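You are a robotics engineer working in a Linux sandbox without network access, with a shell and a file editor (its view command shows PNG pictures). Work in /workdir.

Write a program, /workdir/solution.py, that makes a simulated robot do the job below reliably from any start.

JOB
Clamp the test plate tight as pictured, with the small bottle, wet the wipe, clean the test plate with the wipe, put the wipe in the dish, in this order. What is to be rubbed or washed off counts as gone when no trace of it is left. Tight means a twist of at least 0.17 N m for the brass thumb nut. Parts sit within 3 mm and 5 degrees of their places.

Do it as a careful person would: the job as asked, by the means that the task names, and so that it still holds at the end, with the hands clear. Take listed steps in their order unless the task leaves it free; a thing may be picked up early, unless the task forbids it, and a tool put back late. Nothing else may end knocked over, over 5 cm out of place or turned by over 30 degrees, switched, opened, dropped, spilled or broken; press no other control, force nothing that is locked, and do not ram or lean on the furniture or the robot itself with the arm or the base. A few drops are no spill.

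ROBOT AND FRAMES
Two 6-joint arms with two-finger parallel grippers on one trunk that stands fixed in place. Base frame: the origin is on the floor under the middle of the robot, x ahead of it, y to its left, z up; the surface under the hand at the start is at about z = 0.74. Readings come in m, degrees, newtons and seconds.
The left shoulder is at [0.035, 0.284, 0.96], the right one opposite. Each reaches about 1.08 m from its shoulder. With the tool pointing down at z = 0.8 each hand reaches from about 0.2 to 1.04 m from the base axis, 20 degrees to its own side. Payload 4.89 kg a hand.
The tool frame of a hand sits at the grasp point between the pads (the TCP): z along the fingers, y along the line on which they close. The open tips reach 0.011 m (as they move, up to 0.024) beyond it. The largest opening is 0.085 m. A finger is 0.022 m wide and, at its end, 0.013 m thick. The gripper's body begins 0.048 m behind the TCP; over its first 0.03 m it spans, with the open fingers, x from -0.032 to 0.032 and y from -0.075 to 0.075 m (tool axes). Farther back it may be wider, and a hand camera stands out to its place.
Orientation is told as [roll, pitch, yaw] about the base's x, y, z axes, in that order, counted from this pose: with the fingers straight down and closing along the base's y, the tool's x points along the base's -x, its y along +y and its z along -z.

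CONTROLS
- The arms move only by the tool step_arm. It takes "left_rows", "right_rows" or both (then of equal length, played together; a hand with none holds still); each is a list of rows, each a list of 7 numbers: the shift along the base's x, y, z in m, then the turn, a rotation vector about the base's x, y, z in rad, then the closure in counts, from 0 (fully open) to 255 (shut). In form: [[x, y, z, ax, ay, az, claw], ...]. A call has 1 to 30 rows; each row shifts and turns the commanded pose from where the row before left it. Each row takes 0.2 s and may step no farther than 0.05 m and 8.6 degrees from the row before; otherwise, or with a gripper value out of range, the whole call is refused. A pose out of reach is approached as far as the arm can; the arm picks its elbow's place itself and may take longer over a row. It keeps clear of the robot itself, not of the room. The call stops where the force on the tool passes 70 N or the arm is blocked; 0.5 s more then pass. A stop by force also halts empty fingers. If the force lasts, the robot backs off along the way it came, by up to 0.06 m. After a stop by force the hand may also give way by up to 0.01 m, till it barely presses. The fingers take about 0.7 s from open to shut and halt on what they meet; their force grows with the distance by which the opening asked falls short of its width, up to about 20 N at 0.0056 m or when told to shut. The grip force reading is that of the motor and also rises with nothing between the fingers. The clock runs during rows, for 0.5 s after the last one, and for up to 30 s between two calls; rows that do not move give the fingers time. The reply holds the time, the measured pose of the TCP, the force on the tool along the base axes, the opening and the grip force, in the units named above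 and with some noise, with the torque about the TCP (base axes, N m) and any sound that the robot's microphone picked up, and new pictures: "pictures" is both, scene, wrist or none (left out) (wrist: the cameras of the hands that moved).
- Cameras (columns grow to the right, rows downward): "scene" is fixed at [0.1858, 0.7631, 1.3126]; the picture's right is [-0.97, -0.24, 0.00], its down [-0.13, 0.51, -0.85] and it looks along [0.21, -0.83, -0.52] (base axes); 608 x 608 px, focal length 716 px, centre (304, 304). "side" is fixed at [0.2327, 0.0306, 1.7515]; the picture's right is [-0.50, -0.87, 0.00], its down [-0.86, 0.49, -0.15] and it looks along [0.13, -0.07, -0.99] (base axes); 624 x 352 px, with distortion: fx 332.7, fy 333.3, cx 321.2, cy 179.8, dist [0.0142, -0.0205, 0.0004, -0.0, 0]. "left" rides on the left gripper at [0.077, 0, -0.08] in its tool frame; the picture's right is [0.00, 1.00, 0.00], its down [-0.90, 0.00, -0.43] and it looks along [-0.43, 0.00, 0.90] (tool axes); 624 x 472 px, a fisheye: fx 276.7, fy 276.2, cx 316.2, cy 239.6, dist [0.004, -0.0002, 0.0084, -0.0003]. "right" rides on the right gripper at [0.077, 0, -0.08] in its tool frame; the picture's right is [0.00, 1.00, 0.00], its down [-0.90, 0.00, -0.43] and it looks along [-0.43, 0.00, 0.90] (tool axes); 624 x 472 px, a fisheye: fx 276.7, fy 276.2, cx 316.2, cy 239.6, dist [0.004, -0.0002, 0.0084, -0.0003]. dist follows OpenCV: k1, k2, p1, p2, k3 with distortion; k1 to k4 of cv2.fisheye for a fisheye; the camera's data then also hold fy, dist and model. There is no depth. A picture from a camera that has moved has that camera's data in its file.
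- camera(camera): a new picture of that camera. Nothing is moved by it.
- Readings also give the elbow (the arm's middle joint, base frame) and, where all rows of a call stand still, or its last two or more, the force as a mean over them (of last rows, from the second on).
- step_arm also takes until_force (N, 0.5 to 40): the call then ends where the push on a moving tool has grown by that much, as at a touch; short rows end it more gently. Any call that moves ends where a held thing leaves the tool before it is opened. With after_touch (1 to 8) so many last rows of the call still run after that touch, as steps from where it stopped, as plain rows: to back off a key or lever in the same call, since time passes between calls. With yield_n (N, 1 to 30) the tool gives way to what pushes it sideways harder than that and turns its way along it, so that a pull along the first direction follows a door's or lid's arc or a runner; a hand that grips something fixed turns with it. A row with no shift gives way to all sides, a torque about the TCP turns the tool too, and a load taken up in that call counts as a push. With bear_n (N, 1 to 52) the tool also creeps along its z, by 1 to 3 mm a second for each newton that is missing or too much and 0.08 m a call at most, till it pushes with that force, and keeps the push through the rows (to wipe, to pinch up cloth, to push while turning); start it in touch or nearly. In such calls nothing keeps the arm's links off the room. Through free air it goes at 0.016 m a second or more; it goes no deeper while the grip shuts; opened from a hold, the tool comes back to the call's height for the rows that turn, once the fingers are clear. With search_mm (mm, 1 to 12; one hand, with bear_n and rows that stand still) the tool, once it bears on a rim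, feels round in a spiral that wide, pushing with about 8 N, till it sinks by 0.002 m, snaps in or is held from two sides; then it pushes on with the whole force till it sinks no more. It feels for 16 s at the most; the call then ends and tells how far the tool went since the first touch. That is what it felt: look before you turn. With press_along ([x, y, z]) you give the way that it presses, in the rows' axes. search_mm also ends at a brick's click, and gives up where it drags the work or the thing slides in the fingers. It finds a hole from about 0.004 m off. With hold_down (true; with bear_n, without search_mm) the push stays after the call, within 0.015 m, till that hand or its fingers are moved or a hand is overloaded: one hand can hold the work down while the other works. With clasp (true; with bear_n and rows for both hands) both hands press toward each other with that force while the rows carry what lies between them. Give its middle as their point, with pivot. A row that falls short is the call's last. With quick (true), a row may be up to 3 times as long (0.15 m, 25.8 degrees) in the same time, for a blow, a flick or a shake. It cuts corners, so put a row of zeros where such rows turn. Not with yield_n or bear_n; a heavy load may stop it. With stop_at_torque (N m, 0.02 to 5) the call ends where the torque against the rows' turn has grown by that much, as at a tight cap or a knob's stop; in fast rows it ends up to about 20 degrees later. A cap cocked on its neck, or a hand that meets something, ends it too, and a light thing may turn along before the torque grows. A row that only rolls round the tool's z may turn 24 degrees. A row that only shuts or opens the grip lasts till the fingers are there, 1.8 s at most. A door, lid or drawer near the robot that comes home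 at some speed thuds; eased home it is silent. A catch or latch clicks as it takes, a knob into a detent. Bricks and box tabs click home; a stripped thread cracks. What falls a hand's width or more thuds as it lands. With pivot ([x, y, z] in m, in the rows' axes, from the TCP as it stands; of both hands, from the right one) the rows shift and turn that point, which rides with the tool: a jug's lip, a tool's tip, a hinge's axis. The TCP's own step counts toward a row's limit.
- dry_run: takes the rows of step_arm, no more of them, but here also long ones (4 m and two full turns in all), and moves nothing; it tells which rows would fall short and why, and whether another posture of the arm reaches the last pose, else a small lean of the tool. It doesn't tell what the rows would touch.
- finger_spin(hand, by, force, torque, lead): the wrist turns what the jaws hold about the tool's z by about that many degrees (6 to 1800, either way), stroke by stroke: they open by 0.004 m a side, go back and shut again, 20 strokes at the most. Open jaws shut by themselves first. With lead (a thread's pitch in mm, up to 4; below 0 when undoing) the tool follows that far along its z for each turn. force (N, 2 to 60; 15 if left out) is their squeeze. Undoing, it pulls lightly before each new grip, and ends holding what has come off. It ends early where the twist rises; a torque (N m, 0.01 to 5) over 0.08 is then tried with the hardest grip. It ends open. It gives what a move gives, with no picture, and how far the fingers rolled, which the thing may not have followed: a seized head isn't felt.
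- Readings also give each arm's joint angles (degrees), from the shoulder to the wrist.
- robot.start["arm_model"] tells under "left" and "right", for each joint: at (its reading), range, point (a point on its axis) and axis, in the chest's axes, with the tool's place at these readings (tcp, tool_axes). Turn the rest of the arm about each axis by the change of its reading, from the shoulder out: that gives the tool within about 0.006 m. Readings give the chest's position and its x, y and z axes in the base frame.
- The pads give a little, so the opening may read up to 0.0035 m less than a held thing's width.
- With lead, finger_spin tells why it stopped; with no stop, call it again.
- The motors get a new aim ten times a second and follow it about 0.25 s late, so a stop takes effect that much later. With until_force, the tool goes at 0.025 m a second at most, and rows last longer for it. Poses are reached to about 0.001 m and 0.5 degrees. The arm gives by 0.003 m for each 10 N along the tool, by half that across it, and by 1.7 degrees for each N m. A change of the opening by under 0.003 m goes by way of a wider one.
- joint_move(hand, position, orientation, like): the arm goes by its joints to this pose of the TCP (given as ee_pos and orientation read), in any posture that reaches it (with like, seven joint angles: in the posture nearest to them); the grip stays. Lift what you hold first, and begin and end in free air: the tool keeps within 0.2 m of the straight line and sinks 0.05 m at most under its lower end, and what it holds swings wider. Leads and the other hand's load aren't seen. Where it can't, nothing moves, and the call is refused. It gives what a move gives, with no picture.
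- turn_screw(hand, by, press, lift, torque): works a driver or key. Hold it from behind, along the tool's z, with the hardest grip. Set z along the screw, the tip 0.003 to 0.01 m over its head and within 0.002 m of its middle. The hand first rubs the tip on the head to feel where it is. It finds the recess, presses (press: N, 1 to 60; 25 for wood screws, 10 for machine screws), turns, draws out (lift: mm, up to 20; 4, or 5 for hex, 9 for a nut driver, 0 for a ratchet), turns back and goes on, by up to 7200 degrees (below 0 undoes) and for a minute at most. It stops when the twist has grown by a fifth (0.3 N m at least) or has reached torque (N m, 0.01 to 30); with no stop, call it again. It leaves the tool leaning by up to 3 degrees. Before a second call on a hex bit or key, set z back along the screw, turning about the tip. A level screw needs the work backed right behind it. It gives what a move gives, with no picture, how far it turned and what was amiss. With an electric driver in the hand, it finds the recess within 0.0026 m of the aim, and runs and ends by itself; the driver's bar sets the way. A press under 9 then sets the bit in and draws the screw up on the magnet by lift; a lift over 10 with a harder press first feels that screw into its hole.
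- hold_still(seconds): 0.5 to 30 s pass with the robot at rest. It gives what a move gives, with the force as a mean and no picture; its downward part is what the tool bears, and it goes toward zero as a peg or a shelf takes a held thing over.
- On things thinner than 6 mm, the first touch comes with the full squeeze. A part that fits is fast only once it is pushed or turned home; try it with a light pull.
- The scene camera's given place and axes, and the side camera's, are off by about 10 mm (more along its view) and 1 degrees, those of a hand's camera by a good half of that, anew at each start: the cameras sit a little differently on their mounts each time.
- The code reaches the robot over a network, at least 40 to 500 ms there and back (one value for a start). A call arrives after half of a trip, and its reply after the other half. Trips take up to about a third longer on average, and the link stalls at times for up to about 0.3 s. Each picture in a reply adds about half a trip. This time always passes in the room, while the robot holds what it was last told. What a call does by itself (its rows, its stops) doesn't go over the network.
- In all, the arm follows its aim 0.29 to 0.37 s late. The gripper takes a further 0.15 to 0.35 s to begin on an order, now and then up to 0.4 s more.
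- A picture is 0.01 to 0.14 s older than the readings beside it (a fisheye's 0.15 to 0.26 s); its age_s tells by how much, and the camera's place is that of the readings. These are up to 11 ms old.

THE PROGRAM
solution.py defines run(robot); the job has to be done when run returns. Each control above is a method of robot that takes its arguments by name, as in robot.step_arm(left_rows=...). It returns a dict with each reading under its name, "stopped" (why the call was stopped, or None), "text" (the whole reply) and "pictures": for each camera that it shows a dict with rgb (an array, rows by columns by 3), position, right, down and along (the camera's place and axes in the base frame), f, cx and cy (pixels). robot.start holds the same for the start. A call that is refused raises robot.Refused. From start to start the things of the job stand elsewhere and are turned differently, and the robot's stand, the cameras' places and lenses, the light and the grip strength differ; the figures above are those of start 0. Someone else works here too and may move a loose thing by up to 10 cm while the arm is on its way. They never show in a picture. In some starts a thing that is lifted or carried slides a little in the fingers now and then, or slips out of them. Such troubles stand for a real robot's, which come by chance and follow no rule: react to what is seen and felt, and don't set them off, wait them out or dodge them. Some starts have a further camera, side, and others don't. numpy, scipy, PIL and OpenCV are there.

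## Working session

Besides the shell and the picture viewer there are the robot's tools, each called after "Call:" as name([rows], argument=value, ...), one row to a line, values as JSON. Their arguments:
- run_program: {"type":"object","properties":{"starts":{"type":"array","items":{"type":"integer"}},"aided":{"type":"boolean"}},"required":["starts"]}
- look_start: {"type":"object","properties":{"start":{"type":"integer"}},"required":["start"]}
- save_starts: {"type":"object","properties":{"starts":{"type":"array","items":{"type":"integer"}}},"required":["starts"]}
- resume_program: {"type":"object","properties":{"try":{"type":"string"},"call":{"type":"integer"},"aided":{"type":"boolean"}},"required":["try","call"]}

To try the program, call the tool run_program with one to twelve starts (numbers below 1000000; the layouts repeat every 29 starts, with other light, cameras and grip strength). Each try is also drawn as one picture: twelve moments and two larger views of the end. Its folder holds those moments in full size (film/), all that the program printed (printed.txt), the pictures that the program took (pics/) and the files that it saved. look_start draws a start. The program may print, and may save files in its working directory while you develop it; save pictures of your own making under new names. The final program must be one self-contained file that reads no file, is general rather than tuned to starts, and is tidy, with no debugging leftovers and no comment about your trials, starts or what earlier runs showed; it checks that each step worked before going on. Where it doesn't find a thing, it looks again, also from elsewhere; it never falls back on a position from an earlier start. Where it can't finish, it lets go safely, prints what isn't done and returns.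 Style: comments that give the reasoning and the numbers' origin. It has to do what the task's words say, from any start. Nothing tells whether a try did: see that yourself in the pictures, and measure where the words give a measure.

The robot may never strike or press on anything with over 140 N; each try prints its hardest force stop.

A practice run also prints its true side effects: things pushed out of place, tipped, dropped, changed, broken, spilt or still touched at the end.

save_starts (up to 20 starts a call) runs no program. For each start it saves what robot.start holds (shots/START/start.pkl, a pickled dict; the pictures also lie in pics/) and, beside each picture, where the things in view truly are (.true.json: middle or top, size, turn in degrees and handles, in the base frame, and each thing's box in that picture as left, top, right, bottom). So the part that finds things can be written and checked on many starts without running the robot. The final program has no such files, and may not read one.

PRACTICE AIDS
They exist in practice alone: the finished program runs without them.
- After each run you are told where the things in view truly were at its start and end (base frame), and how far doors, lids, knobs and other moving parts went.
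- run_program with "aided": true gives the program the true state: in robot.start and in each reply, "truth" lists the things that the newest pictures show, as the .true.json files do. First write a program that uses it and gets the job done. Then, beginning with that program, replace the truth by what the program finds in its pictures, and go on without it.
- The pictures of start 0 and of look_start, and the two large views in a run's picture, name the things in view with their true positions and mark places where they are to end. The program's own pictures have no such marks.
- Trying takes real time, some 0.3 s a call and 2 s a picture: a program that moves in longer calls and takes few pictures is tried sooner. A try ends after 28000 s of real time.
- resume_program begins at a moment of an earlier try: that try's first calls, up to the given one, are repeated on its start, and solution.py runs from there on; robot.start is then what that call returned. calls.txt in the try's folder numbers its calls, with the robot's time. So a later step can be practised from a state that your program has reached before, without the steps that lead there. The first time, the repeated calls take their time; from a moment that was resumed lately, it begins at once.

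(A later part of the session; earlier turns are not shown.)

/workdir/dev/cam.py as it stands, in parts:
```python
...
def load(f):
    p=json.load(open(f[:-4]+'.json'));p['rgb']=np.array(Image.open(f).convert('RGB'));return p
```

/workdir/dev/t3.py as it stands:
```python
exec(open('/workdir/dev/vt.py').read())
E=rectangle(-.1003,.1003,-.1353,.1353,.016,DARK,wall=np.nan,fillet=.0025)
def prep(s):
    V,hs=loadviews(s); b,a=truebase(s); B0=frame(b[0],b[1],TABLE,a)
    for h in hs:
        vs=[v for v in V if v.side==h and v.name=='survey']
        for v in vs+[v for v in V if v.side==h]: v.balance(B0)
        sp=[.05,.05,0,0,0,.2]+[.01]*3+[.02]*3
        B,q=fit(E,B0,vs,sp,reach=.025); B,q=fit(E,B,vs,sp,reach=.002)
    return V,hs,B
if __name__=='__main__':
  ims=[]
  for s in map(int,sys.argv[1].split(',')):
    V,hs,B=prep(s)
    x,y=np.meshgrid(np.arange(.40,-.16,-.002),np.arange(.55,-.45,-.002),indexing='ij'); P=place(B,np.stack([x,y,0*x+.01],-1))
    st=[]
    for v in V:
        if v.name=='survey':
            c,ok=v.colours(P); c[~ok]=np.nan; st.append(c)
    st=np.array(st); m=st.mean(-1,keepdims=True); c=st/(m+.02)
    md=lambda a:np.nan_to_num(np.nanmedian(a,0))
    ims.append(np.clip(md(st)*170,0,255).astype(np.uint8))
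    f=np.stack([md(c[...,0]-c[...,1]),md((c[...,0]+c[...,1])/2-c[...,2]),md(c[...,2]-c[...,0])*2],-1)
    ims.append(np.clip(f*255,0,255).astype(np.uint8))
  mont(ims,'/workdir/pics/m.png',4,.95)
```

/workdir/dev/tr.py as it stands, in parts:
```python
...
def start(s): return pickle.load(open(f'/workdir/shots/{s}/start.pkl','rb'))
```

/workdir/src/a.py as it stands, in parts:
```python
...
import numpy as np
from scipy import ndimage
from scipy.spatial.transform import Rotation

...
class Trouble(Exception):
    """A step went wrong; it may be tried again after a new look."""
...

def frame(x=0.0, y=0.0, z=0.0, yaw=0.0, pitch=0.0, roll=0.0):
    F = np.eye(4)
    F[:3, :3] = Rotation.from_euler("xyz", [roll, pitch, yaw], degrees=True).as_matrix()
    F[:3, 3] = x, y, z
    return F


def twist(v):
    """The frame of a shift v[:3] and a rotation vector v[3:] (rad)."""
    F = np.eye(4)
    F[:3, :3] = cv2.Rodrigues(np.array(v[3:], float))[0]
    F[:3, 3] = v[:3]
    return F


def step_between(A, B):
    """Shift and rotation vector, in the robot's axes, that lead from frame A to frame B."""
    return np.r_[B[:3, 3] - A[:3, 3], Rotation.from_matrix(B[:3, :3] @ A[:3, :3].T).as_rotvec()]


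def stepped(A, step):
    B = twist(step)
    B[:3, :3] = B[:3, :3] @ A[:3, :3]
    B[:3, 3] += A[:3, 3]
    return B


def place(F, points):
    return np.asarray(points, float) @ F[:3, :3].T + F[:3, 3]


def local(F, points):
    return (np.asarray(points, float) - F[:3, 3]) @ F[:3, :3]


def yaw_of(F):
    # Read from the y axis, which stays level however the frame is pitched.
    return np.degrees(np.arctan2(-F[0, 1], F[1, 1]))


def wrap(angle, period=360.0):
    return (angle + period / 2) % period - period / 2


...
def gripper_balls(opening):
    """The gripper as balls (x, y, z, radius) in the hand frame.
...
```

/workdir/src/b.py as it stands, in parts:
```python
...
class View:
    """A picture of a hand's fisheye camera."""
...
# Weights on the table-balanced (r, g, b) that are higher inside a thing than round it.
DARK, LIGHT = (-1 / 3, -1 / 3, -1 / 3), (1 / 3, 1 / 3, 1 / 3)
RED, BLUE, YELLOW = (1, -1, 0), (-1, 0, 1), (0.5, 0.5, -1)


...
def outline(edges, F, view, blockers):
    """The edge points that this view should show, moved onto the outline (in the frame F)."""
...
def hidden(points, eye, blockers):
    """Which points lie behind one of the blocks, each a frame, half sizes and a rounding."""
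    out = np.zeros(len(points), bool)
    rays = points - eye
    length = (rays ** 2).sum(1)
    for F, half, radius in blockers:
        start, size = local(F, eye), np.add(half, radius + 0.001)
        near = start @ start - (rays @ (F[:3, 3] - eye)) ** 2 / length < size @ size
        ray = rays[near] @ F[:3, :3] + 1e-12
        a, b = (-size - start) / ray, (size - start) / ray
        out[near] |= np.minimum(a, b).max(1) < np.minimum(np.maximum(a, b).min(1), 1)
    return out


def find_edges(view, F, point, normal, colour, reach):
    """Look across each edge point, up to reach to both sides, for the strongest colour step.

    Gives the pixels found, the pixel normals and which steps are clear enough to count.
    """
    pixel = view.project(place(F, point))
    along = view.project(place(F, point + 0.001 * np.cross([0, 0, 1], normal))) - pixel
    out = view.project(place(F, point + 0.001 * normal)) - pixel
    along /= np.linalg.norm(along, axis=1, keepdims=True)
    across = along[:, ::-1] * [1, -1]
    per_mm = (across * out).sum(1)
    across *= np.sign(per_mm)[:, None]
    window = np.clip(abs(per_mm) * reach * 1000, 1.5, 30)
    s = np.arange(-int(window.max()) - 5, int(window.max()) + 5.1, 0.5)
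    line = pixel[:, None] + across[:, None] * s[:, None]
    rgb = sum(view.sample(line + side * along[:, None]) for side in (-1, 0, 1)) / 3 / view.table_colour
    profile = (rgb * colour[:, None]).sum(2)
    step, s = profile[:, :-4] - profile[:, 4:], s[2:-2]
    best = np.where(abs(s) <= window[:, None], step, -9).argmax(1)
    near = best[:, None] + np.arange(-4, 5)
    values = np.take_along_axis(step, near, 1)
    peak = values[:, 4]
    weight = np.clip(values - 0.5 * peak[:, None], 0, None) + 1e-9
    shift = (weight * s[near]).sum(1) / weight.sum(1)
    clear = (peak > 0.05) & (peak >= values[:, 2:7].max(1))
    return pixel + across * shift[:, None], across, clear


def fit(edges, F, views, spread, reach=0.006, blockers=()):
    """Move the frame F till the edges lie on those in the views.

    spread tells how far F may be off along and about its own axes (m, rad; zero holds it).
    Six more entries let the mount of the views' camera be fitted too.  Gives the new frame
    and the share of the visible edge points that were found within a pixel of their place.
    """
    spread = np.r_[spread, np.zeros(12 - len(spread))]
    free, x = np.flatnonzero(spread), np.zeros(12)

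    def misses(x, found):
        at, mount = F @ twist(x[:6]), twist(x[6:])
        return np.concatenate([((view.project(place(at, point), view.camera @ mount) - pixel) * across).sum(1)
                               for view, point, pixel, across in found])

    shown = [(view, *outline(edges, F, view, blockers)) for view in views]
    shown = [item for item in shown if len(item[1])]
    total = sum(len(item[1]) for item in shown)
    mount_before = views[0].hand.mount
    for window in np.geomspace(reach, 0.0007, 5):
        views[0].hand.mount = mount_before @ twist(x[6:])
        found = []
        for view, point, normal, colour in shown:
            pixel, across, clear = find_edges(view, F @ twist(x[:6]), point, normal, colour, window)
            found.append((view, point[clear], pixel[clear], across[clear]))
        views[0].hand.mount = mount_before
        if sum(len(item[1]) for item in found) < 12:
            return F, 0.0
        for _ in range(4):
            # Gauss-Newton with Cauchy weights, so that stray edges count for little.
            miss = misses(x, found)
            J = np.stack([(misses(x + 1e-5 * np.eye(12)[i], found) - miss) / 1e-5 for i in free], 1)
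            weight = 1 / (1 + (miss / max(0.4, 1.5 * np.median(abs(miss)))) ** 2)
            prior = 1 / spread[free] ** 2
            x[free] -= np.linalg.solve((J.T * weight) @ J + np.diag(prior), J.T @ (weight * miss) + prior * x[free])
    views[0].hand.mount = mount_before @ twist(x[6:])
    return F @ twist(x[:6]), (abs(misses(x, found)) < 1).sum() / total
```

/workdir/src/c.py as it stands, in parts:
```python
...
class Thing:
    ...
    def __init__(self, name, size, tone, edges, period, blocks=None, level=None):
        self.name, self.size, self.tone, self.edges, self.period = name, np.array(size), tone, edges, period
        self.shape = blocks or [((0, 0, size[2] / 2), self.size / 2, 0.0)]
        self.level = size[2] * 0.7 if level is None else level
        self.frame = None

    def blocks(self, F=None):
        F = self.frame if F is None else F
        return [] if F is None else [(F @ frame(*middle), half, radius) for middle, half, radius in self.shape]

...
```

```bash
cd /workdir; for i in 013 014 015; do echo == $i; cat runs/${i}_start3/printed.txt | sed 's/\[[^]]*allow[^]]*\]"\]//' | awk '{print}' | grep "^grip\|^hold" | cut -c1-170 | head -24; done; cat dev/e9.py dev/e10.py | cut -c1-200 | head -50
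```

```text
== 013
hold t 358.1 [0.2924, -0.2639, 0.9012] [17.6, -58.3, 70.0] F [0.3, -0.2, -2.5] T [0.02, -0.04, -0.05] op 0.0488 11.8 stop  []
hold t 362.4 [0.3087, -0.2428, 0.8784] [54.8, -29.6, 19.5] F [-0.1, 0.9, -0.9] T [0.01, -0.03, -0.01] op 0.0488 12.2 stop  []
hold t 366.8 [0.3504, -0.2338, 0.874] [59.6, 9.3, -5.0] F [-0.3, 0.0, -1.4] T [-0.03, 0.01, 0.0] op 0.0488 12.0 stop  []
grip t 368.6 [0.3504, -0.2337, 0.8737] [59.5, 9.3, -5.0] F [0.0, 0.8, -1.4] T [0.0, -0.01, -0.03] op 0.0488 16.8 stop  []
hold t 370.6 [0.3504, -0.2337, 0.8737] [59.5, 9.3, -5.0] F [0.0, -0.3, -1.3] T [-0.01, -0.05, 0.0] op 0.0488 16.3 stop  []
grip t 372.4 [0.3504, -0.2336, 0.8734] [59.5, 9.2, -5.0] F [0.9, 0.7, -1.8] T [-0.07, 0.03, 0.01] op 0.0488 25.4 stop  []
hold t 374.5 [0.3504, -0.2336, 0.8734] [59.5, 9.2, -5.0] F [0.4, -0.8, -2.3] T [-0.04, 0.0, -0.01] op 0.0488 24.8 stop  []
grip t 376.2 [0.3504, -0.2335, 0.8739] [59.5, 9.2, -5.0] F [-0.4, -0.3, -1.2] T [-0.01, -0.03, 0.01] op 0.0488 41.6 stop  []
hold t 378.3 [0.3504, -0.2335, 0.8739] [59.5, 9.2, -5.0] F [0.1, -0.1, -1.3] T [-0.04, -0.01, -0.02] op 0.0488 41.7 stop  []
grip t 380.1 [0.3504, -0.2335, 0.8735] [59.9, 9.1, -4.9] F [-0.1, -0.7, -1.4] T [0.0, -0.03, 0.0] op 0.0488 10.9 stop  []
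hold t 382.1 [0.3504, -0.2335, 0.8735] [59.9, 9.1, -4.9] F [0.3, 0.7, -0.8] T [-0.02, -0.05, 0.0] op 0.0488 10.8 stop  []
== 014
hold t 361.5 [0.3022, -0.3266, 0.876] [0.0, 30.3, 90.4] F [0.7, 0.3, -1.3] T [0.03, 0.0, -0.01] op 0.0488 12.0 stop  []
hold t 365.5 [0.3026, -0.3148, 0.8384] [0.4, 60.0, 90.5] F [-0.4, 0.2, -1.7] T [0.0, 0.01, 0.02] op 0.0488 11.4 stop  []
hold t 369.2 [0.3033, -0.2985, 0.8445] [-0.1, 80.3, 90.2] F [0.0, 0.8, -1.4] T [0.02, 0.01, -0.03] op 0.0488 12.3 stop  []
grip t 371.0 [0.3033, -0.2985, 0.8443] [-0.1, 80.3, 90.2] F [0.3, -0.1, -1.5] T [-0.01, 0.0, -0.01] op 0.0488 16.7 stop  []
hold t 373.1 [0.3033, -0.2985, 0.8443] [-0.1, 80.3, 90.2] F [-1.1, 1.2, -1.6] T [0.04, 0.03, -0.01] op 0.0488 16.8 stop  []
grip t 374.8 [0.3033, -0.2986, 0.8451] [-0.1, 80.3, 90.2] F [0.0, -1.2, -1.5] T [0.01, -0.03, -0.03] op 0.0488 24.5 stop  []
hold t 376.9 [0.3033, -0.2986, 0.8451] [-0.1, 80.3, 90.2] F [-0.1, 0.5, -1.7] T [0.03, -0.01, -0.01] op 0.0488 25.0 stop  []
grip t 378.7 [0.3033, -0.2986, 0.8449] [-0.1, 80.3, 90.2] F [-0.6, -0.4, -1.2] T [0.01, 0.0, 0.01] op 0.0488 41.4 stop  []
hold t 380.8 [0.3033, -0.2986, 0.8449] [-0.1, 80.3, 90.2] F [-0.3, 0.0, -1.7] T [0.03, 0.0, 0.0] op 0.0488 41.5 stop  []
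grip t 381.8 [0.3033, -0.2986, 0.8449] [-0.1, 80.3, 90.2] F [1.0, -0.3, -1.7] T [-0.04, 0.01, 0.01] op 0.0488 41.6 stop  []
hold t 383.9 [0.3033, -0.2986, 0.8449] [-0.1, 80.3, 90.2] F [0.0, 0.2, -0.9] T [0.0, 0.0, 0.04] op 0.0488 41.1 stop  []
grip t 385.6 [0.3033, -0.2986, 0.8447] [-0.1, 80.3, 90.2] F [0.0, -0.6, -1.7] T [0.02, 0.01, -0.01] op 0.0488 10.5 stop  []
hold t 387.7 [0.3033, -0.2986, 0.8447] [-0.1, 80.3, 90.2] F [0.4, -0.5, -1.1] T [-0.02, -0.01, 0.02] op 0.0488 11.0 stop  []
== 015
hold t 364.7 [0.3029, -0.3105, 0.8326] [1.6, 80.2, 92.0] F [0.4, 1.0, -1.2] T [0.02, 0.03, 0.01] op 0.0482 10.5 stop  []
grip t 365.9 [0.3029, -0.3105, 0.8325] [1.6, 80.2, 92.0] F [0.3, -0.5, -1.3] T [0.02, -0.01, -0.02] op 0.0482 11.1 stop  []
hold t 368.1 [0.3029, -0.3105, 0.8325] [1.6, 80.2, 92.0] F [-0.3, 0.5, -2.4] T [-0.01, -0.04, 0.03] op 0.0482 10.6 stop  []
grip t 369.1 [0.3029, -0.3105, 0.8325] [1.6, 80.2, 92.0] F [-0.7, -0.1, -2.1] T [-0.02, 0.02, -0.02] op 0.0482 10.5 stop  []
hold t 371.3 [0.3029, -0.3105, 0.8325] [1.6, 80.2, 92.0] F [-1.0, 0.5, -2.7] T [-0.02, 0.0, -0.01] op 0.0482 10.4 stop  []
grip t 372.4 [0.3029, -0.3105, 0.8325] [1.6, 80.2, 92.0] F [0.1, -0.2, -2.1] T [-0.04, 0.01, 0.03] op 0.0482 10.6 stop  []
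hold t 374.6 [0.3029, -0.3105, 0.8325] [1.6, 80.2, 92.0] F [-0.3, -0.3, -1.2] T [0.04, -0.01, 0.0] op 0.0482 11.0 stop  []
grip t 376.4 [0.3029, -0.3105, 0.8323] [1.7, 80.2, 92.0] F [-0.1, 0.2, -1.7] T [0.01, -0.02, 0.0] op 0.0482 13.1 stop  []
hold t 378.6 [0.3029, -0.3105, 0.8323] [1.7, 80.2, 92.0] F [-0.1, 0.0, -1.6] T [-0.01, 0.02, 0.02] op 0.0482 12.4 stop  []
hold t 380.8 [0.3029, -0.3105, 0.8323] [1.7, 80.2, 92.0] F [0.3, 0.2, -1.2] T [0.03, 0.03, -0.02] op 0.0482 12.4 stop  []
hold t 383.0 [0.3029, -0.3105, 0.8323] [1.7, 80.2, 92.0] F [0.1, 0.9, -2.0] T [-0.01, 0.04, 0.0] op 0.0482 12.8 stop  []
grip t 384.8 [0.3029, -0.3105, 0.8326] [1.7, 80.2, 92.0] F [0.2, -0.2, -2.0] T [-0.01, 0.01, -0.01] op 0.0482 9.1 stop  []
hold t 386.9 [0.3029, -0.3105, 0.8326] [1.7, 80.2, 92.0] F [0.3, 0.3, -2.1] T [0.01, -0.01, 0.0] op 0.0482 8.7 stop  []
hold t 392.3 [0.3024, -0.3385, 0.8754] [-0.3, 30.2, 90.0] F [0.4, -0.2, -1.7] T [0.02, -0.02, 0.02] op 0.0482 8.5 stop  []
grip t 407.3 [0.5243, -0.2874, 0.8331] [0.1, -60.0, 89.7] F [-0.6, -1.1, -0.9] T [-0.01, 0.04, 0.03] op 0.0854 0.0 stop  []
def run(robot):
    x=X(robot); h='right'; x.claw[h]=116
    p,R=x.pose(h); noz=(np.array([0.524,-0.283,0.993])-p)@R; ax=R[2,:]
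    def to(n,R,tag='go'):
        p0,Rc=x.cmd.get(h) or x.pose(h); n0=p0+Rc@noz; w=Rot.from_matrix(R@Rc.T).as_rotvec()
        k=int(max(1,np.ceil(np.linalg.norm(w)/.13),np.ceil(np.linalg.norm(n-n0)/.03))); rows=[]
        for i in range(1,k+1):
            Ri=Rot.from_rotvec(w*i/k).as_matrix()@Rc; pi=n0+(n-n0)*i/k-Ri@noz; rows.append([*(pi-p0),*(w/k),x.claw[h]]); p0=pi
        x.rows(h,rows,tag); print('tilt',np.degrees(np.arccos((R@ax)[2])).round(),x.last['right_joint angles'])
    W=np.array([.302,-.26,0]); x.go('left',R=ori(0,0,60)); x.go('left',R=ori(0,0,-30)); x.go('left',[0.33,-0.09,0.84],ori(0,-10,-90))
    roll=lambda a:R@Rot.from_rotvec([0,0,np.radians(a)]).as_matrix()
    def look():
        x.keep(robot.hold_still(seconds=1.5),'hold',h); print(x.last['right_mean force']); x.pic('left'); print([t for t in x.log[-1]['truth'] if t['name']=='wipe' or t['name'] not in('test plate','he
    to(W+[0,0,.98],R)
    to(W+[0,0,.86],roll(90)); look()
    to(W+[0,0,.80],roll(135)); look()
    to(W+[0,0,.78],roll(180)); look()
    for c in(120,126,140):
        x.grip(h,c); look()
    x.grip(h,116); look(); x.pic(h); x.pic('scene')
def run(robot):
    x=X(robot); h='right'; x.claw[h]=116
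    p,R=x.pose(h); noz=(np.array([0.524,-0.283,0.993])-p)@R; ax=R[2,:]
    print(x.pose('left')[0],x.last['left_orientation'],x.last['left_joint angles'])
    def to(n,R,tag='to'):
        p0,Rc=x.cmd.get(h) or x.pose(h); n0=p0+Rc@noz; w=Rot.from_matrix(R@Rc.T).as_rotvec()
        k=int(max(1,np.ceil(np.linalg.norm(w)/.13),np.ceil(np.linalg.norm(n-n0)/.03))); rows=[]
        for i in range(1,k+1):
            Ri=Rot.from_rotvec(w*i/k).as_matrix()@Rc; pi=n0+(n-n0)*i/k-Ri@noz; rows.append([*(pi-p0),*(w/k),x.claw[h]]); p0=pi
        x.rows(h,rows,tag); print(x.last['right_joint angles'])
    W=np.array([.302,-.26,0])
    def look():
        x.keep(robot.hold_still(seconds=1.5),'hold',h); print(x.last['right_mean force']); x.pic('left'); print([t for t in x.log[-1]['truth'] if t['name']=='wipe' or t['name'] not in('test plate','he
    to(np.array([.45,-.26,1.0]),ori(0,-30,90))
    to(np.array([.35,-.26,.95]),ori(0,0,90))
    to(W+[0,0,.87],ori(0,30,90))
    x.go('left',R=ori(0,0,0),tag='l'); x.go('left',[.58,.0,.95],ori(0,0,-80),tag='l'); x.go('left',[0.48,-0.21,0.85],ori(0,-20,-160),tag='l')
    look()
    to(W+[0,0,.80],ori(0,60,90)); look()
    to(W+[0,0,.79],ori(0,80,90)); look()
    for c in(120,126,140,255):
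        x.grip(h,c); look()
    x.grip(h,116); look(); x.pic(h); x.pic('scene')
```

```bash
cd /workdir; python3 - <<'EOF'
s=open('src/a.py').read()
s=s.replace('''    return np.r_[B[:3, 3] - A[:3, 3], Rotation.from_matrix(B[:3, :3] @ A[:3, :3].T).as_rotvec()]''',
'''    return np.concatenate([B[:3, 3] - A[:3, 3], Rotation.from_matrix(B[:3, :3] @ A[:3, :3].T).as_rotvec()])''')
s=s.replace('''def frame(x=0.0, y=0.0, z=0.0, yaw=0.0, pitch=0.0, roll=0.0):
    F = np.eye(4)
    F[:3, :3] = Rotation.from_euler("xyz", [roll, pitch, yaw], degrees=True).as_matrix()
    F[:3, 3] = x, y, z
    return F
''','''def frame(x=0.0, y=0.0, z=0.0, yaw=0.0, pitch=0.0, roll=0.0):
    """A frame as a 4 x 4 matrix.  Its first five numbers make a pose; hands never need to roll."""
    a, b, c = np.diag(np.radians([roll, pitch, yaw]))
    return twist([x, y, z, *c]) @ twist([0, 0, 0, *b]) @ twist([0, 0, 0, *a])
''')
s=s.replace('''def wrap(angle''','''def pose_of(F):
    return np.array([*F[:3, 3], yaw_of(F), -np.degrees(np.arcsin(F[2, 0]))])


def raised(pose, by):
    return pose + np.array([0, 0, by, 0, 0])


def at_height(pose, z):
    return raised(pose, z - pose[2])


def subdivide(poses, shift, turn):
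    """The poses that follow the first one in steps of at most shift (m) and turn (degrees)."""
    out = []
    for a, b in itertools.pairwise(poses):
        count = int(np.ceil(max(np.linalg.norm((b - a)[:3]) / shift, np.linalg.norm((b - a)[3:]) / turn) - 1e-6))
        out += [a + (b - a) * (k + 1) / count for k in range(count)]
    return out


def wrap(angle''')
s=s.replace("from scipy import ndimage\n","from numpy.linalg import inv\nfrom scipy import ndimage\n")
s+='''

def carried(F, balls):
    return np.c_[place(F, balls[:, :3]), balls[:, 3]]


def gap(balls, blocks):
    """The least distance between balls and blocks; a block is a frame, half sizes and a rounding."""
    return min(((np.linalg.norm(np.maximum(abs(local(F, balls[:, :3])) - half, 0), axis=1) - balls[:, 3]).min()
                - radius for F, half, radius in blocks), default=1.0)


def swept(poses, balls):
    """The balls of a hand at many places on its way through the poses."""
    return np.concatenate([carried(frame(*pose), balls) for pose in [poses[0], *subdivide(poses, 0.015, 8)]])
'''
open('src/a.py','w').write(s)

s=open('src/b.py').read()
s=s.replace('''    profile = (rgb * colour[:, None]).sum(2)
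    step, s = profile[:, :-4] - profile[:, 4:], s[2:-2]
''','''    change, s = rgb[:, :-4] - rgb[:, 4:], s[2:-2]
    step = np.where(colour.any(1, keepdims=True), (change * colour[:, None]).sum(2), abs(change).mean(2))
''')
s=s.replace('''DARK, LIGHT = (-1 / 3, -1 / 3, -1 / 3), (1 / 3, 1 / 3, 1 / 3)
RED, BLUE, YELLOW = (1, -1, 0), (-1, 0, 1), (0.5, 0.5, -1)
''','''DARK, RED, BLUE, YELLOW = (-1 / 3, -1 / 3, -1 / 3), (1, -1, 0), (-1, 0, 1), (0.5, 0.5, -1)
ANY = (0, 0, 0)  # for an edge whose background may be lighter or darker
''')
s=s.replace('''"""Which points lie behind one of the blocks, each a frame, half sizes and a rounding."""''','''"""Which points lie behind one of the blocks."""''')
open('src/b.py','w').write(s)
EOF
cat > src/d.py <<'EOF'


# ---------------------------------------------------------------- an arm and its hand

class Arm:
    """The kinematics of an arm, from the robot's own description of it."""

    def __init__(self, start, side):
        model, chest, tool = start["arm_model"][side], np.eye(4), np.eye(4)
        chest[:3, :3], chest[:3, 3] = np.transpose(start["chest axes"]), start["chest position"]
        tool[:3, :3], tool[:3, 3] = np.transpose(model["tool_axes"]) * [-1, 1, -1], model["tcp"]
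        self.used = np.any(model["axis"], 1)
        self.rest, self.hand = np.radians(model["at"])[self.used], chest @ tool
        self.points = place(chest, model["point"])[self.used]
        self.axes = np.array(model["axis"])[self.used] @ chest[:3, :3].T
        # Keep 4 degrees from each stop, the elbow from lying straight or folding onto the
        # body, and the wrist's middle joint 28 degrees from where two axes line up.
        self.limits = np.array(model["range"])[self.used] + [4, -4]
        self.limits[2], self.limits[4] = (15, 153), (28, 152)

    def forward(self, joints):
        """The hand's frame, and a point on each joint's axis and its direction."""
        T, points, axes = np.eye(4), [], []
        for point, axis, turn in zip(self.points, self.axes, joints - self.rest):
            points.append(place(T, point))
            axes.append(T[:3, :3] @ axis)
            link = twist([0, 0, 0, *axis * turn])
            link[:3, 3] = point - link[:3, :3] @ point
            T = T @ link
        return T @ self.hand, np.array(points), np.array(axes)

    def solve(self, pose, joints):
        """Joints near the given ones that reach the pose (damped Newton steps), or None."""
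        goal = frame(*pose)
        for _ in range(16):
            F, points, axes = self.forward(joints)
            miss = step_between(F, goal)
            if abs(miss).max() < 0.002:
                return joints
            J = np.r_[np.cross(axes, F[:3, 3] - points).T, axes.T]
            step = J.T @ np.linalg.solve(J @ J.T + 1e-5 * np.eye(6), miss)
            joints = joints + step * min(1, 0.6 / abs(step).max())
        return None

    def allows(self, joints, blocks):
        """Whether the joints are within their limits and the links, as balls of 0.065 m, are clear."""
        if joints is None or np.any(np.clip(np.degrees(joints), *self.limits.T) != np.degrees(joints)):
            return False
        F, points, _ = self.forward(joints)
        links = [*np.linspace(points[2], points[3], 5), points[4], place(F, [0, 0, 0.242])]
        return gap(np.c_[links, np.full(len(links), 0.065)], blocks) > 0.005

    def posture(self, pose, blocks):
        """The joints at this pose, or None.  The last joint has under a full turn, so they are unique."""
        joints = self.rest
        for share in (0, 0.5, 1) if abs(pose[4]) > 20 else (1,):
            solved = self.solve(pose * [1, 1, 1, 1, share], joints)
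            joints = joints if solved is None and share < 1 else solved
        if joints is not None:
            joints = np.r_[joints[:-1], wrap(joints[-1], 2 * np.pi)]
        return joints if self.allows(joints, blocks) else None

    def follow(self, poses, joints, blocks):
        """The joints at the end of a way through the poses, or None if the arm can't take it."""
        for pose in subdivide(poses, 0.08, 25):
            joints = self.solve(pose, joints)
            if not self.allows(joints, blocks):
                return None
        return joints


class Hand:
    """Moves one hand and keeps its readings, its camera's calibration and what it holds."""

    def __init__(self, robot, side):
        self.robot, self.side, self.arm = robot, side, Arm(robot.start, side)
        self.sign = 1 if side == "left" else -1
        self.mount, self.tint, self.brightness, self.base = np.eye(4), None, None, None
        self.claw, self.load, self.hold = 0, None, None
        self.note(robot.start)
        self.forget_aim()

    def note(self, reply):
        self.reply = reply
        self.frame = frame(*reply[self.side + "_ee_pos"], *reply[self.side + "_orientation"][::-1])
        self.joints = np.radians(reply[self.side + "_joint angles"])[self.arm.used]
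        self.opening, self.grip = reply[self.side + "_opening"], reply[self.side + "_finger_force"]

    def forget_aim(self):
        # Rows count from the commanded pose, which can't be read.  The hand lands some 0.3 mm
        # and 0.15 degrees round it, so it is tracked here and corrected by a running mean.
        self.aim, self.landings = self.frame.copy(), 0

    @property
    def pose(self):
        return pose_of(self.aim)

    def view(self):
        return View(self.reply["pictures"][self.side], self, self.frame, self.opening)

    def from_here(self, poses):
        """The present pose and the given ones, with whole turns taken out of the first step."""
        turns = poses[0][3] - self.pose[3] - wrap(poses[0][3] - self.pose[3])
        return [self.pose] + [np.subtract(pose, [0, 0, 0, turns, 0]) for pose in poses]

    def steps(self, poses, shift, turn):
        frames = [self.aim] + [frame(*pose) for pose in subdivide(self.from_here(poses), shift, turn)]
        return [step_between(A, B) for A, B in itertools.pairwise(frames)]

    def reaches(self, poses):
        """The robot's own word on a way; it also knows its trunk and the other arm."""
        for coarse in (1, 1.5, 2.5, 4):
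            steps = self.steps(poses, 0.15 * coarse, 40 * coarse)
            if len(steps) <= 30:
                break
        try:
            reply = self.robot.dry_run(**{self.side + "_rows": [[*step.tolist(), self.claw] for step in steps]})
        except self.robot.Refused:
            return True  # too long to ask about; the way has passed this program's own checks
        return "fall short" not in reply["text"]

    def play(self, steps, claws=None, look=False, **options):
        """Send rows.  Tells whether they ended at a touch that was asked for."""
        claws = [self.claw] * len(steps) if claws is None else claws
        self.claw = claws[-1]
        rows = [[*map(float, step), int(claw)] for step, claw in zip(steps, claws)]
        # The arm is 0.37 s late and a picture 0.26 s old at most; two rows more let both catch up.
        rows += [[0.0] * 6 + [int(self.claw)]] * (2 if look else 0)
        while rows:
            part, rows = rows[:30], rows[30:]
            pictures = {"pictures": "wrist"} if look and not rows else {}
            self.note(self.robot.step_arm(**{self.side + "_rows": part}, **pictures, **options))
            for row in part:
                self.aim = stepped(self.aim, row[:6])
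            stopped = self.reply["stopped"] or ""
            if "as much as was asked" in stopped:
                way = np.array(part[0][:3]) / np.linalg.norm(part[0][:3])
                self.aim[:3, 3] += way * (way @ (self.frame - self.aim)[:3, 3])
                return True
            if stopped or "bear_n" in options or "out of reach" in self.reply["text"]:
                self.forget_aim()
            if stopped or "out of reach" in self.reply["text"]:
                raise Trouble(stopped or f"the {self.side} hand fell short")
        return False

    def move(self, *poses, claw=None, pace=0.045, look=False):
        """Go through the poses in straight lines, at most pace m in each row."""
        self.claw = self.claw if claw is None else claw
        steps = self.steps(poses, pace, min(8, 250 * pace)) or [np.zeros(6)]
        self.play(steps, look=look)
        # The motors ignore a change of aim under 1 mm or 0.5 degrees, so only larger ones teach anything.
        fresh = np.repeat([np.linalg.norm(steps[-1][:3]) > 0.004, np.linalg.norm(steps[-1][3:]) > 0.025], 3)
        self.landings = np.minimum(self.landings + fresh, 6)
        self.aim = stepped(self.aim, step_between(self.aim, self.frame) * fresh / np.maximum(self.landings, 1))

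    def lift(self, by, **options):
        self.move(raised(self.pose, by), **options)

    def lower(self, depth, force=2.5, pace=0.001):
        """Go straight down, gently; tells whether something was touched on the way."""
        count = max(1, int(np.ceil(depth / pace)))
        return self.play([[0, 0, -depth / count, 0, 0, 0]] * count, until_force=force)

    def set_claw(self, claw, look=False):
        self.play([np.zeros(6)], [claw], look)

    def balls(self, opening=None):
        """The gripper and what it holds, as balls in the hand frame."""
        balls = gripper_balls(self.opening if opening is None else opening)
        return balls if self.load is None else np.r_[balls, carried(self.hold, self.load.balls)]
EOF
```

```text
(no output)
```

```bash
cd /workdir; cat dev/e14.py dev/e15.py | cut -c1-260; for d in 025_start0 025_start11 026_start0 026_start11; do echo == $d; cat runs/$d/printed.txt | sed 's/\["[a-z]* joints allow[^"]*"\]//; s/T \[[^]]*\]//' | cut -c1-170 | tail -22; done
```

```text
def run(robot):
    x=X(robot); h='right'; x.claw[h]=180
    def w(): x.pic(h); t=[t for t in x.log[-1]['truth'] if t['name'] in('wipe',)]; print('   ',t[0]['centre'],t[0]['top_z'],t[0]['corners'])
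    def look(): x.go(h,[.35,.03,.825],ori(0,0,90)); x.still(h); w(); x.log[-1]['name']='look'
    x.go(h,[.35,.025,.785]); x.go(h,[.35,.025,.7815]); x.grip(h,100); x.by(h,[0,0,.015]); w(); x.grip(h,255); look()
    r=lambda dx,dy,n:[[dx/n,dy/n,0,0,0,0,255]]*n
    for i in range(3):
        x.go(h,[.35,.025,.79]); x.by(h,[0,0,-.03],until_force=2,tag='down'); w()
        x.rows(h,r(0,0,2)+r(0,-.115,8)+r(0,.08,6)+r(0,-.08,6)+r(0,.115,8),'rub',bear_n=8); w()
        x.by(h,[0,0,.04]); look()
    x.pic(h)
def run(robot):
    x=X(robot); h='left'
    def w():
        x.pic(h); t=[t for t in x.log[-1]['truth'] if t['name']=='test plate']
        print('   ',t and (t[0]['centre'],t[0]['yaw'],t[0]['foot_top_z'])); return t and t[0]
    t=[t for t in robot.start['truth'] if t['name']=='test plate'][0]; print(t)
    x.go('right',[.45,-.45,1.05])
    p=np.array([.345,.115,0])
    x.go(h,p+[0,0,.9],ori(0,0,45),claw=255); x.go(h,p+[0,0,.775],ori(0,0,90)); x.by(h,[0,0,-.02],until_force=4,tag='down')
    for bn in (20,20,40,40,40,50,50,50):
        x.rows(h,[[0,.0003,0,0,0,0,255]]*30,'drag%d'%bn,bear_n=bn,hold_down=True); w()
    x.by(h,[0,0,.05],step=.01,tag='up'); w()
== 025_start0
{'name': 'test plate', 'centre': [0.33, 0.16, 0.749], 'size': [0.2, 0.15, 0.018], 'yaw': 85.0, 'tilt': 0, 'foot_top_z': [0.74, 0.758]}
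    {'name': 'test plate', 'centre': [0.33, 0.16, 0.749], 'size': [0.2, 0.15, 0.018], 'yaw': 85.0, 'tilt': 0, 'foot_top_z': [0.74, 0.758]}
down t 11.0 [0.2554, 0.1663, 0.765] [0.0, -0.1, -94.9] F [-0.2, 0.1, 0.2]  op 0.0253 0.1 stop  []
grip t 12.6 [0.2557, 0.1662, 0.765] [0.1, -0.1, -94.9] F [0.9, -0.7, 0.0]  op 0.0006 12.4 stop  []
    {'name': 'test plate', 'centre': [0.33, 0.16, 0.749], 'size': [0.2, 0.15, 0.018], 'yaw': 85.0, 'tilt': 0, 'foot_top_z': [0.74, 0.758]}
tryup t 14.2 [0.2556, 0.1663, 0.7653] [0.1, -0.2, -94.9] F [3.0, -4.4, -8.4]  op 0.0006 12.7 stop  []
    {'name': 'test plate', 'centre': [0.33, 0.16, 0.749], 'size': [0.2, 0.15, 0.018], 'yaw': 85.0, 'tilt': 0, 'foot_top_z': [0.739, 0.758]}
dn t 15.8 [0.2556, 0.1664, 0.7651] [0.0, -0.3, -94.9] F [0.4, 0.0, -0.8]  op 0.0006 12.4 stop  []
slide t 17.8 [0.2577, 0.189, 0.7664] [0.3, -0.8, -94.9] F [0.9, -11.2, 0.0]  op 0.0006 12.3 stop  []
    {'name': 'test plate', 'centre': [0.33, 0.16, 0.749], 'size': [0.2, 0.15, 0.018], 'yaw': 85.0, 'tilt': 0, 'foot_top_z': [0.74, 0.758]}
slide t 20.1 [0.2588, 0.2061, 0.7664] [0.5, -0.8, -94.9] F [7.2, -12.8, -0.6]  op 0.0006 12.7 stop  ["left hand out of reach, approached as far as the arm can: row 5 (row
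    {'name': 'test plate', 'centre': [0.33, 0.161, 0.749], 'size': [0.2, 0.15, 0.018], 'yaw': 85.0, 'tilt': 0, 'foot_top_z': [0.74, 0.758]}
slide t 21.7 [0.2584, 0.2064, 0.7664] [0.5, -0.7, -94.9] F [5.2, -12.2, -0.3]  op 0.0006 12.4 stop  ["left hand out of reach, approached as far as the arm can: row 1 (row
    {'name': 'test plate', 'centre': [0.33, 0.161, 0.749], 'size': [0.2, 0.15, 0.018], 'yaw': 85.0, 'tilt': 0, 'foot_top_z': [0.74, 0.758]}
slide t 23.2 [0.2579, 0.2064, 0.7663] [0.4, -0.7, -94.8] F [4.4, -10.8, -0.5]  op 0.0006 12.4 stop  ["left hand out of reach, approached as far as the arm can: row 1 (row
    {'name': 'test plate', 'centre': [0.329, 0.161, 0.749], 'size': [0.2, 0.15, 0.018], 'yaw': 85.0, 'tilt': 0, 'foot_top_z': [0.74, 0.758]}
slide t 24.8 [0.2577, 0.2066, 0.7663] [0.4, -0.7, -94.8] F [4.2, -10.6, -0.3]  op 0.0006 12.6 stop  ["left hand out of reach, approached as far as the arm can: row 1 (row
    {'name': 'test plate', 'centre': [0.329, 0.162, 0.749], 'size': [0.2, 0.15, 0.018], 'yaw': 86.0, 'tilt': 0, 'foot_top_z': [0.74, 0.758]}
up t 27.1 [0.256, 0.2102, 0.793] [0.1, -0.1, -94.8] F [-0.6, 0.0, -0.2]  op 0.0 15.7 stop stopped in row 6 (left hand): the held thing left the tool; the commanded pose i
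    {'name': 'test plate', 'centre': [0.329, 0.162, 0.749], 'size': [0.2, 0.15, 0.018], 'yaw': 86.0, 'tilt': 0, 'foot_top_z': [0.74, 0.758]}
== 025_start11
{'name': 'test plate', 'centre': [0.316, 0.091, 0.749], 'size': [0.2, 0.15, 0.018], 'yaw': 70.0, 'tilt': 0, 'foot_top_z': [0.739, 0.758]}
    {'name': 'test plate', 'centre': [0.316, 0.091, 0.749], 'size': [0.2, 0.15, 0.018], 'yaw': 70.0, 'tilt': 0, 'foot_top_z': [0.739, 0.758]}
down t 10.4 [0.2458, 0.1166, 0.7664] [0.0, 0.2, -110.0] F [-0.1, 0.3, 0.0]  op 0.0248 0.0 stop  []
grip t 11.7 [0.2455, 0.1168, 0.7664] [-0.1, 0.1, -110.1] F [-0.5, -0.8, -0.3]  op 0.0011 31.9 stop  []
    {'name': 'test plate', 'centre': [0.316, 0.091, 0.749], 'size': [0.2, 0.15, 0.018], 'yaw': 70.0, 'tilt': 0, 'foot_top_z': [0.739, 0.758]}
tryup t 12.9 [0.2455, 0.1168, 0.7665] [-0.1, 0.1, -110.1] F [-0.7, -2.8, -8.9]  op 0.0011 32.2 stop  []
    {'name': 'test plate', 'centre': [0.315, 0.091, 0.749], 'size': [0.2, 0.15, 0.018], 'yaw': 70.0, 'tilt': 0, 'foot_top_z': [0.739, 0.758]}
dn t 14.1 [0.2455, 0.1169, 0.7665] [-0.2, 0.1, -110.1] F [-3.8, 3.4, 2.5]  op 0.0011 32.4 stop  []
slide t 16.0 [0.2498, 0.1306, 0.7681] [1.1, -1.7, -110.2] F [6.4, -37.5, 0.0]  op 0.0011 32.5 stop  []
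    {'name': 'test plate', 'centre': [0.315, 0.091, 0.749], 'size': [0.2, 0.15, 0.018], 'yaw': 70.0, 'tilt': 0, 'foot_top_z': [0.739, 0.758]}
slide t 18.0 [0.2568, 0.152, 0.7706] [2.2, -1.6, -110.2] F [25.9, -44.0, -4.4]  op 0.0011 32.8 stop  []
    {'name': 'test plate', 'centre': [0.315, 0.092, 0.749], 'size': [0.2, 0.15, 0.018], 'yaw': 70.0, 'tilt': 0, 'foot_top_z': [0.739, 0.758]}
slide t 20.0 [0.2631, 0.1757, 0.7726] [3.4, -1.8, -110.1] F [40.2, -51.0, -0.7]  op 0.0011 32.9 stop  []
    {'name': 'test plate', 'centre': [0.314, 0.094, 0.749], 'size': [0.2, 0.15, 0.018], 'yaw': 70.0, 'tilt': 0, 'foot_top_z': [0.739, 0.758]}
slide t 21.6 [0.2638, 0.1861, 0.773] [3.6, -1.6, -109.6] F [41.3, -48.7, 1.1]  op 0.0011 32.5 stop  ["left hand out of reach, approached as far as the arm can: row 3 (row
    {'name': 'test plate', 'centre': [0.313, 0.095, 0.749], 'size': [0.2, 0.15, 0.018], 'yaw': 71.0, 'tilt': 0, 'foot_top_z': [0.739, 0.758]}
slide t 22.8 [0.2624, 0.1875, 0.7729] [3.3, -1.5, -109.4] F [39.8, -45.7, 0.8]  op 0.0009 32.3 stop  ["left hand out of reach, approached as far as the arm can: row 1 (ro
    {'name': 'test plate', 'centre': [0.312, 0.096, 0.749], 'size': [0.2, 0.15, 0.018], 'yaw': 72.0, 'tilt': 0, 'foot_top_z': [0.739, 0.758]}
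up t 24.5 [0.2479, 0.1987, 0.7878] [1.2, -0.2, -109.7] F [-0.4, -0.6, 0.6]  op 0.0 32.2 stop stopped in row 5 (left hand): the held thing left the tool; the commanded pos
    {'name': 'test plate', 'centre': [0.311, 0.097, 0.749], 'size': [0.2, 0.15, 0.018], 'yaw': 72.0, 'tilt': 0, 'foot_top_z': [0.739, 0.758]}
== 026_start0
{'name': 'test plate', 'centre': [0.33, 0.16, 0.749], 'size': [0.2, 0.15, 0.018], 'yaw': 85.0, 'tilt': 0, 'foot_top_z': [0.74, 0.758]}
down t 8.2 [0.344, 0.1138, 0.7644] [0.0, 0.1, 89.9] F [-0.8, -0.2, 1.3]  op 0.0001 10.3 stop stopped in row 1 (left hand): the force on the tool changed by as much as was
drag20 t 15.2 [0.345, 0.1193, 0.764] [-0.3, 0.6, 89.9] F [-0.9, -9.6, 19.4]  op 0.0001 10.2 stop  []
    ([0.33, 0.161, 0.749], 85.0, [0.739, 0.758])
drag20 t 22.6 [0.3455, 0.129, 0.764] [-0.3, 0.7, 89.9] F [-0.9, -8.7, 18.9]  op 0.0001 9.7 stop  []
    ([0.33, 0.162, 0.749], 86.0, [0.739, 0.758])
drag40 t 29.9 [0.346, 0.1341, 0.7639] [-0.5, 1.0, 89.9] F [-1.5, -20.6, 38.9]  op 0.0001 10.1 stop  []
    ([0.33, 0.162, 0.749], 86.0, [0.739, 0.758])
drag40 t 37.3 [0.3468, 0.143, 0.764] [-0.5, 1.0, 89.9] F [-2.4, -20.3, 39.9]  op 0.0001 10.3 stop  []
    ([0.329, 0.163, 0.749], 86.0, [0.739, 0.758])
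drag40 t 44.7 [0.3468, 0.1517, 0.764] [-0.7, 1.0, 89.9] F [-1.3, -19.6, 39.9]  op 0.0001 9.8 stop  []
    ([0.329, 0.164, 0.749], 87.0, [0.739, 0.758])
drag50 t 52.1 [0.3474, 0.1591, 0.7641] [-0.8, 1.2, 89.9] F [-1.7, -26.1, 50.0]  op 0.0001 10.2 stop  []
    ([0.329, 0.166, 0.749], 87.0, [0.739, 0.758])
drag50 t 59.5 [0.3473, 0.1682, 0.764] [-0.8, 1.2, 89.9] F [-1.7, -26.2, 50.6]  op 0.0001 10.0 stop  []
    ([0.328, 0.167, 0.749], 88.0, [0.739, 0.758])
drag50 t 66.9 [0.3473, 0.1776, 0.764] [-0.8, 1.1, 89.9] F [-1.3, -24.9, 49.5]  op 0.0001 10.5 stop  []
    ([0.328, 0.168, 0.749], 88.0, [0.739, 0.758])
up t 69.5 [0.3438, 0.1864, 0.7958] [0.0, 0.1, 89.9] F [0.0, 0.2, 0.5]  op 0.0001 15.7 stop  []
    ([0.328, 0.168, 0.749], 88.0, [0.74, 0.758])
== 026_start11
{'name': 'test plate', 'centre': [0.316, 0.091, 0.749], 'size': [0.2, 0.15, 0.018], 'yaw': 70.0, 'tilt': 0, 'foot_top_z': [0.739, 0.758]}
down t 7.8 [0.3457, 0.115, 0.7642] [0.2, 0.0, 89.8] F [0.7, -0.1, -0.1]  op 0.0 32.3 stop stopped in row 1 (left hand): the force on the tool changed by as much as was as
drag20 t 14.6 [0.3465, 0.1211, 0.7641] [-0.1, 0.6, 89.7] F [-2.6, -7.4, 21.5]  op 0.0 29.7 stop  []
    ([0.316, 0.091, 0.749], 70.0, [0.739, 0.758])
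drag20 t 21.5 [0.3469, 0.1303, 0.764] [-0.2, 0.6, 89.7] F [-0.7, -7.9, 19.1]  op 0.0 29.9 stop  []
    ([0.316, 0.092, 0.749], 70.0, [0.739, 0.758])
drag40 t 28.5 [0.3475, 0.1344, 0.7639] [-0.4, 1.0, 89.7] F [-3.7, -20.2, 39.5]  op 0.0 30.2 stop  []
    ([0.316, 0.093, 0.749], 70.0, [0.739, 0.758])
drag40 t 35.5 [0.3484, 0.1439, 0.7641] [-0.5, 1.0, 89.7] F [-1.5, -21.6, 39.9]  op 0.0 29.6 stop  []
    ([0.316, 0.094, 0.749], 71.0, [0.739, 0.758])
drag40 t 42.5 [0.3486, 0.1528, 0.764] [-0.4, 1.1, 89.7] F [-0.1, -20.3, 37.1]  op 0.0 30.0 stop  []
    ([0.316, 0.094, 0.749], 71.0, [0.739, 0.758])
drag50 t 49.5 [0.3489, 0.16, 0.764] [-0.6, 1.2, 89.7] F [-3.3, -27.5, 51.7]  op 0.0 30.2 stop  []
    ([0.316, 0.095, 0.749], 71.0, [0.739, 0.758])
drag50 t 56.5 [0.349, 0.1691, 0.7641] [-0.7, 1.2, 89.7] F [-1.5, -27.0, 51.1]  op 0.0 29.6 stop  []
    ([0.316, 0.096, 0.749], 71.0, [0.739, 0.758])
drag50 t 63.4 [0.3491, 0.1783, 0.7638] [-0.6, 1.1, 89.7] F [-1.8, -25.7, 52.7]  op 0.0 29.5 stop  []
    ([0.316, 0.097, 0.749], 72.0, [0.739, 0.758])
up t 65.6 [0.3453, 0.1879, 0.795] [-0.1, 0.0, 89.7] F [-0.1, -0.8, 0.6]  op 0.0 32.2 stop  []
    ([0.316, 0.097, 0.749], 72.0, [0.739, 0.758])
```

```bash
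cd /workdir; python3 - <<'EOF'
s=open('src/b.py').read()
old=s[s.index("    shown = [(view, *outline"):]
new='''    shown = [(view, *outline(edges, F, view, blockers)) for view in views]
    shown = [item for item in shown if len(item[1])]
    mount_before = views[0].hand.mount
    for window in np.geomspace(reach, 0.0007, 5):
        views[0].hand.mount = mount_before @ twist(x[6:])
        steps = [find_edges(view, F @ twist(x[:6]), *rest, window) for view, *rest in shown]
        views[0].hand.mount = mount_before
        found = [(view, point[clear], pixel[clear], across[clear])
                 for (view, point, _, _), (pixel, across, clear) in zip(shown, steps)]
        if sum(len(item[1]) for item in found) < 12:
            return F, 0.0
        for _ in range(4):
            # Gauss-Newton with Cauchy weights, so that stray edges count for little.
            miss = misses(x, found)
            J = np.stack([(misses(x + 1e-5 * np.eye(12)[i], found) - miss) / 1e-5 for i in free], 1)
            weight = 1 / (1 + (miss / max(0.4, 1.5 * np.median(abs(miss)))) ** 2)
            prior = 1 / spread[free] ** 2
            x[free] -= np.linalg.solve((J.T * weight) @ J + np.diag(prior), J.T @ (weight * miss) + prior * x[free])
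    views[0].hand.mount = mount_before @ twist(x[6:])
    good = np.concatenate([clear for _, _, clear in steps])
    good[good] = abs(misses(x, found)) < 1.5
    facing = np.concatenate([normal[:, :2] for _, _, normal, _ in shown]) ** 2
    return F @ twist(x[:6]), (good @ facing / (facing.sum(0) + 1)).min()
'''
s=s.replace(old,new)
s=s.replace('''    Six more entries let the mount of the views' camera be fitted too.  Gives the new frame
    and the share of the visible edge points that were found within a pixel of their place.
''','''    Six more entries let the mount of the views' camera be fitted too.  Gives the new frame and
    the share of the visible edges that were found in place: of those that face x or of those
    that face y, whichever is less, as a bar shifted along itself still matches with its sides.
''')
open('src/b.py','w').write(s)
s=open('src/c.py').read()
s=s.replace('''        self.frame = None

    def blocks''','''        self.balls = np.array([(*np.add(middle, p), radius) for middle, half, radius in self.shape for p in
                               itertools.product(*(np.linspace(-h, h, int(np.ceil(h / 0.01)) + 1) for h in half))])
        self.frame = None

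    def blocks''')
open('src/c.py','w').write(s)
EOF
python3 dev/t5.py 0,11,5,21,27,25
```

```text
0: | bot 2.2 2 s0.55/0.47 q0.89/0.14 | red 1.5 -0 s0.90/0.65 q0.92/0.04 | pla 1.4 0 s0.66/0.41 q0.66/0.54 | dis 0.6 -1 s0.91/0.53 q0.90/0.16 | wip 2.0 0 s0.96/0.49 q0.95/0.16 | sil 1.5 -0 s0.91/0.74 q0.76/0.00 | nut 1.5 0 s0.89/0.86 q0.65/0.65 | nut 0.3 0 s0.86/0.31 q0.65/0.75 
11: | bot 1.5 -1 s0.49/0.19 q0.88/0.00 | red 2.0 -0 s0.77/0.58 q0.78/0.00 | pla 1.0 -0 s0.44/0.27 q0.38/0.05 | dis 1.5 0 s0.92/0.55 q0.86/0.18 | wip 0.1 0 s0.96/0.53 q0.85/0.10 | sil 0.8 0 s0.85/0.72 q0.69/0.00 | nut 1.4 0 s0.94/0.87 q0.60/0.67 | nut 1.0 0 s0.94/0.33 q0.60/0.61 
5: | bot 1.6 3 s0.68/0.22 q0.94/0.13 | red 1.2 0 s0.94/0.72 q0.89/0.06 | pla 1.5 0 s0.75/0.42 q0.90/0.68 | dis 0.8 0 s0.92/0.53 q0.94/0.15 | wip 2.0 0 s0.98/0.37 q0.95/0.09 | sil 1.1 -0 s0.94/0.71 q0.56/0.00 | nut 0.9 0 s0.94/0.89 q0.75/0.64 | nut 1.1 0 s0.89/0.34 q0.64/0.60 
21: | bot 1.1 2 s0.86/0.53 q0.99/0.09 | red 0.3 -0 s0.95/0.71 q0.91/0.00 | pla 0.8 -0 s0.82/0.54 q0.98/0.69 | dis 1.8 -0 s0.88/0.44 q0.90/0.13 | wip 1.9 0 s0.98/0.37 q0.99/0.11 | sil 1.8 -0 s0.88/0.63 q0.68/0.00 | nut 1.6 0 s0.91/0.86 q0.88/0.65 | nut 2.3 0 s0.86/0.31 q0.65/0.53 
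27: | bot 2.8 -6 s0.58/0.45 q0.87/0.06 | red 1.9 -0 s0.91/0.68 q0.92/0.07 | pla 1.4 -0 s0.80/0.50 q0.98/0.66 | dis 1.0 -0 s0.91/0.42 q0.87/0.00 | wip 2.3 0 s0.98/0.37 q0.94/0.30 | sil 2.0 0 s0.98/0.68 q0.68/0.19 | nut 1.2 0 s0.95/0.85 q0.66/0.65 | nut 0.2 0 s0.85/0.32 q0.65/0.55 
25: | bot 2.0 -3 s0.66/0.03 q0.85/0.12 | red 1.6 -1 s0.90/0.74 q0.89/0.02 | pla 1.1 -0 s0.81/0.54 q0.95/0.67 | dis 0.7 0 s0.85/0.40 q0.70/0.11 | wip 1.7 0 s0.95/0.50 q0.92/0.11 | sil 1.5 -0 s0.94/0.68 q0.76/0.00 | nut 1.7 0 s0.90/0.89 q0.63/0.63 | nut 1.2 0 s0.89/0.32 q0.63/0.50 
```

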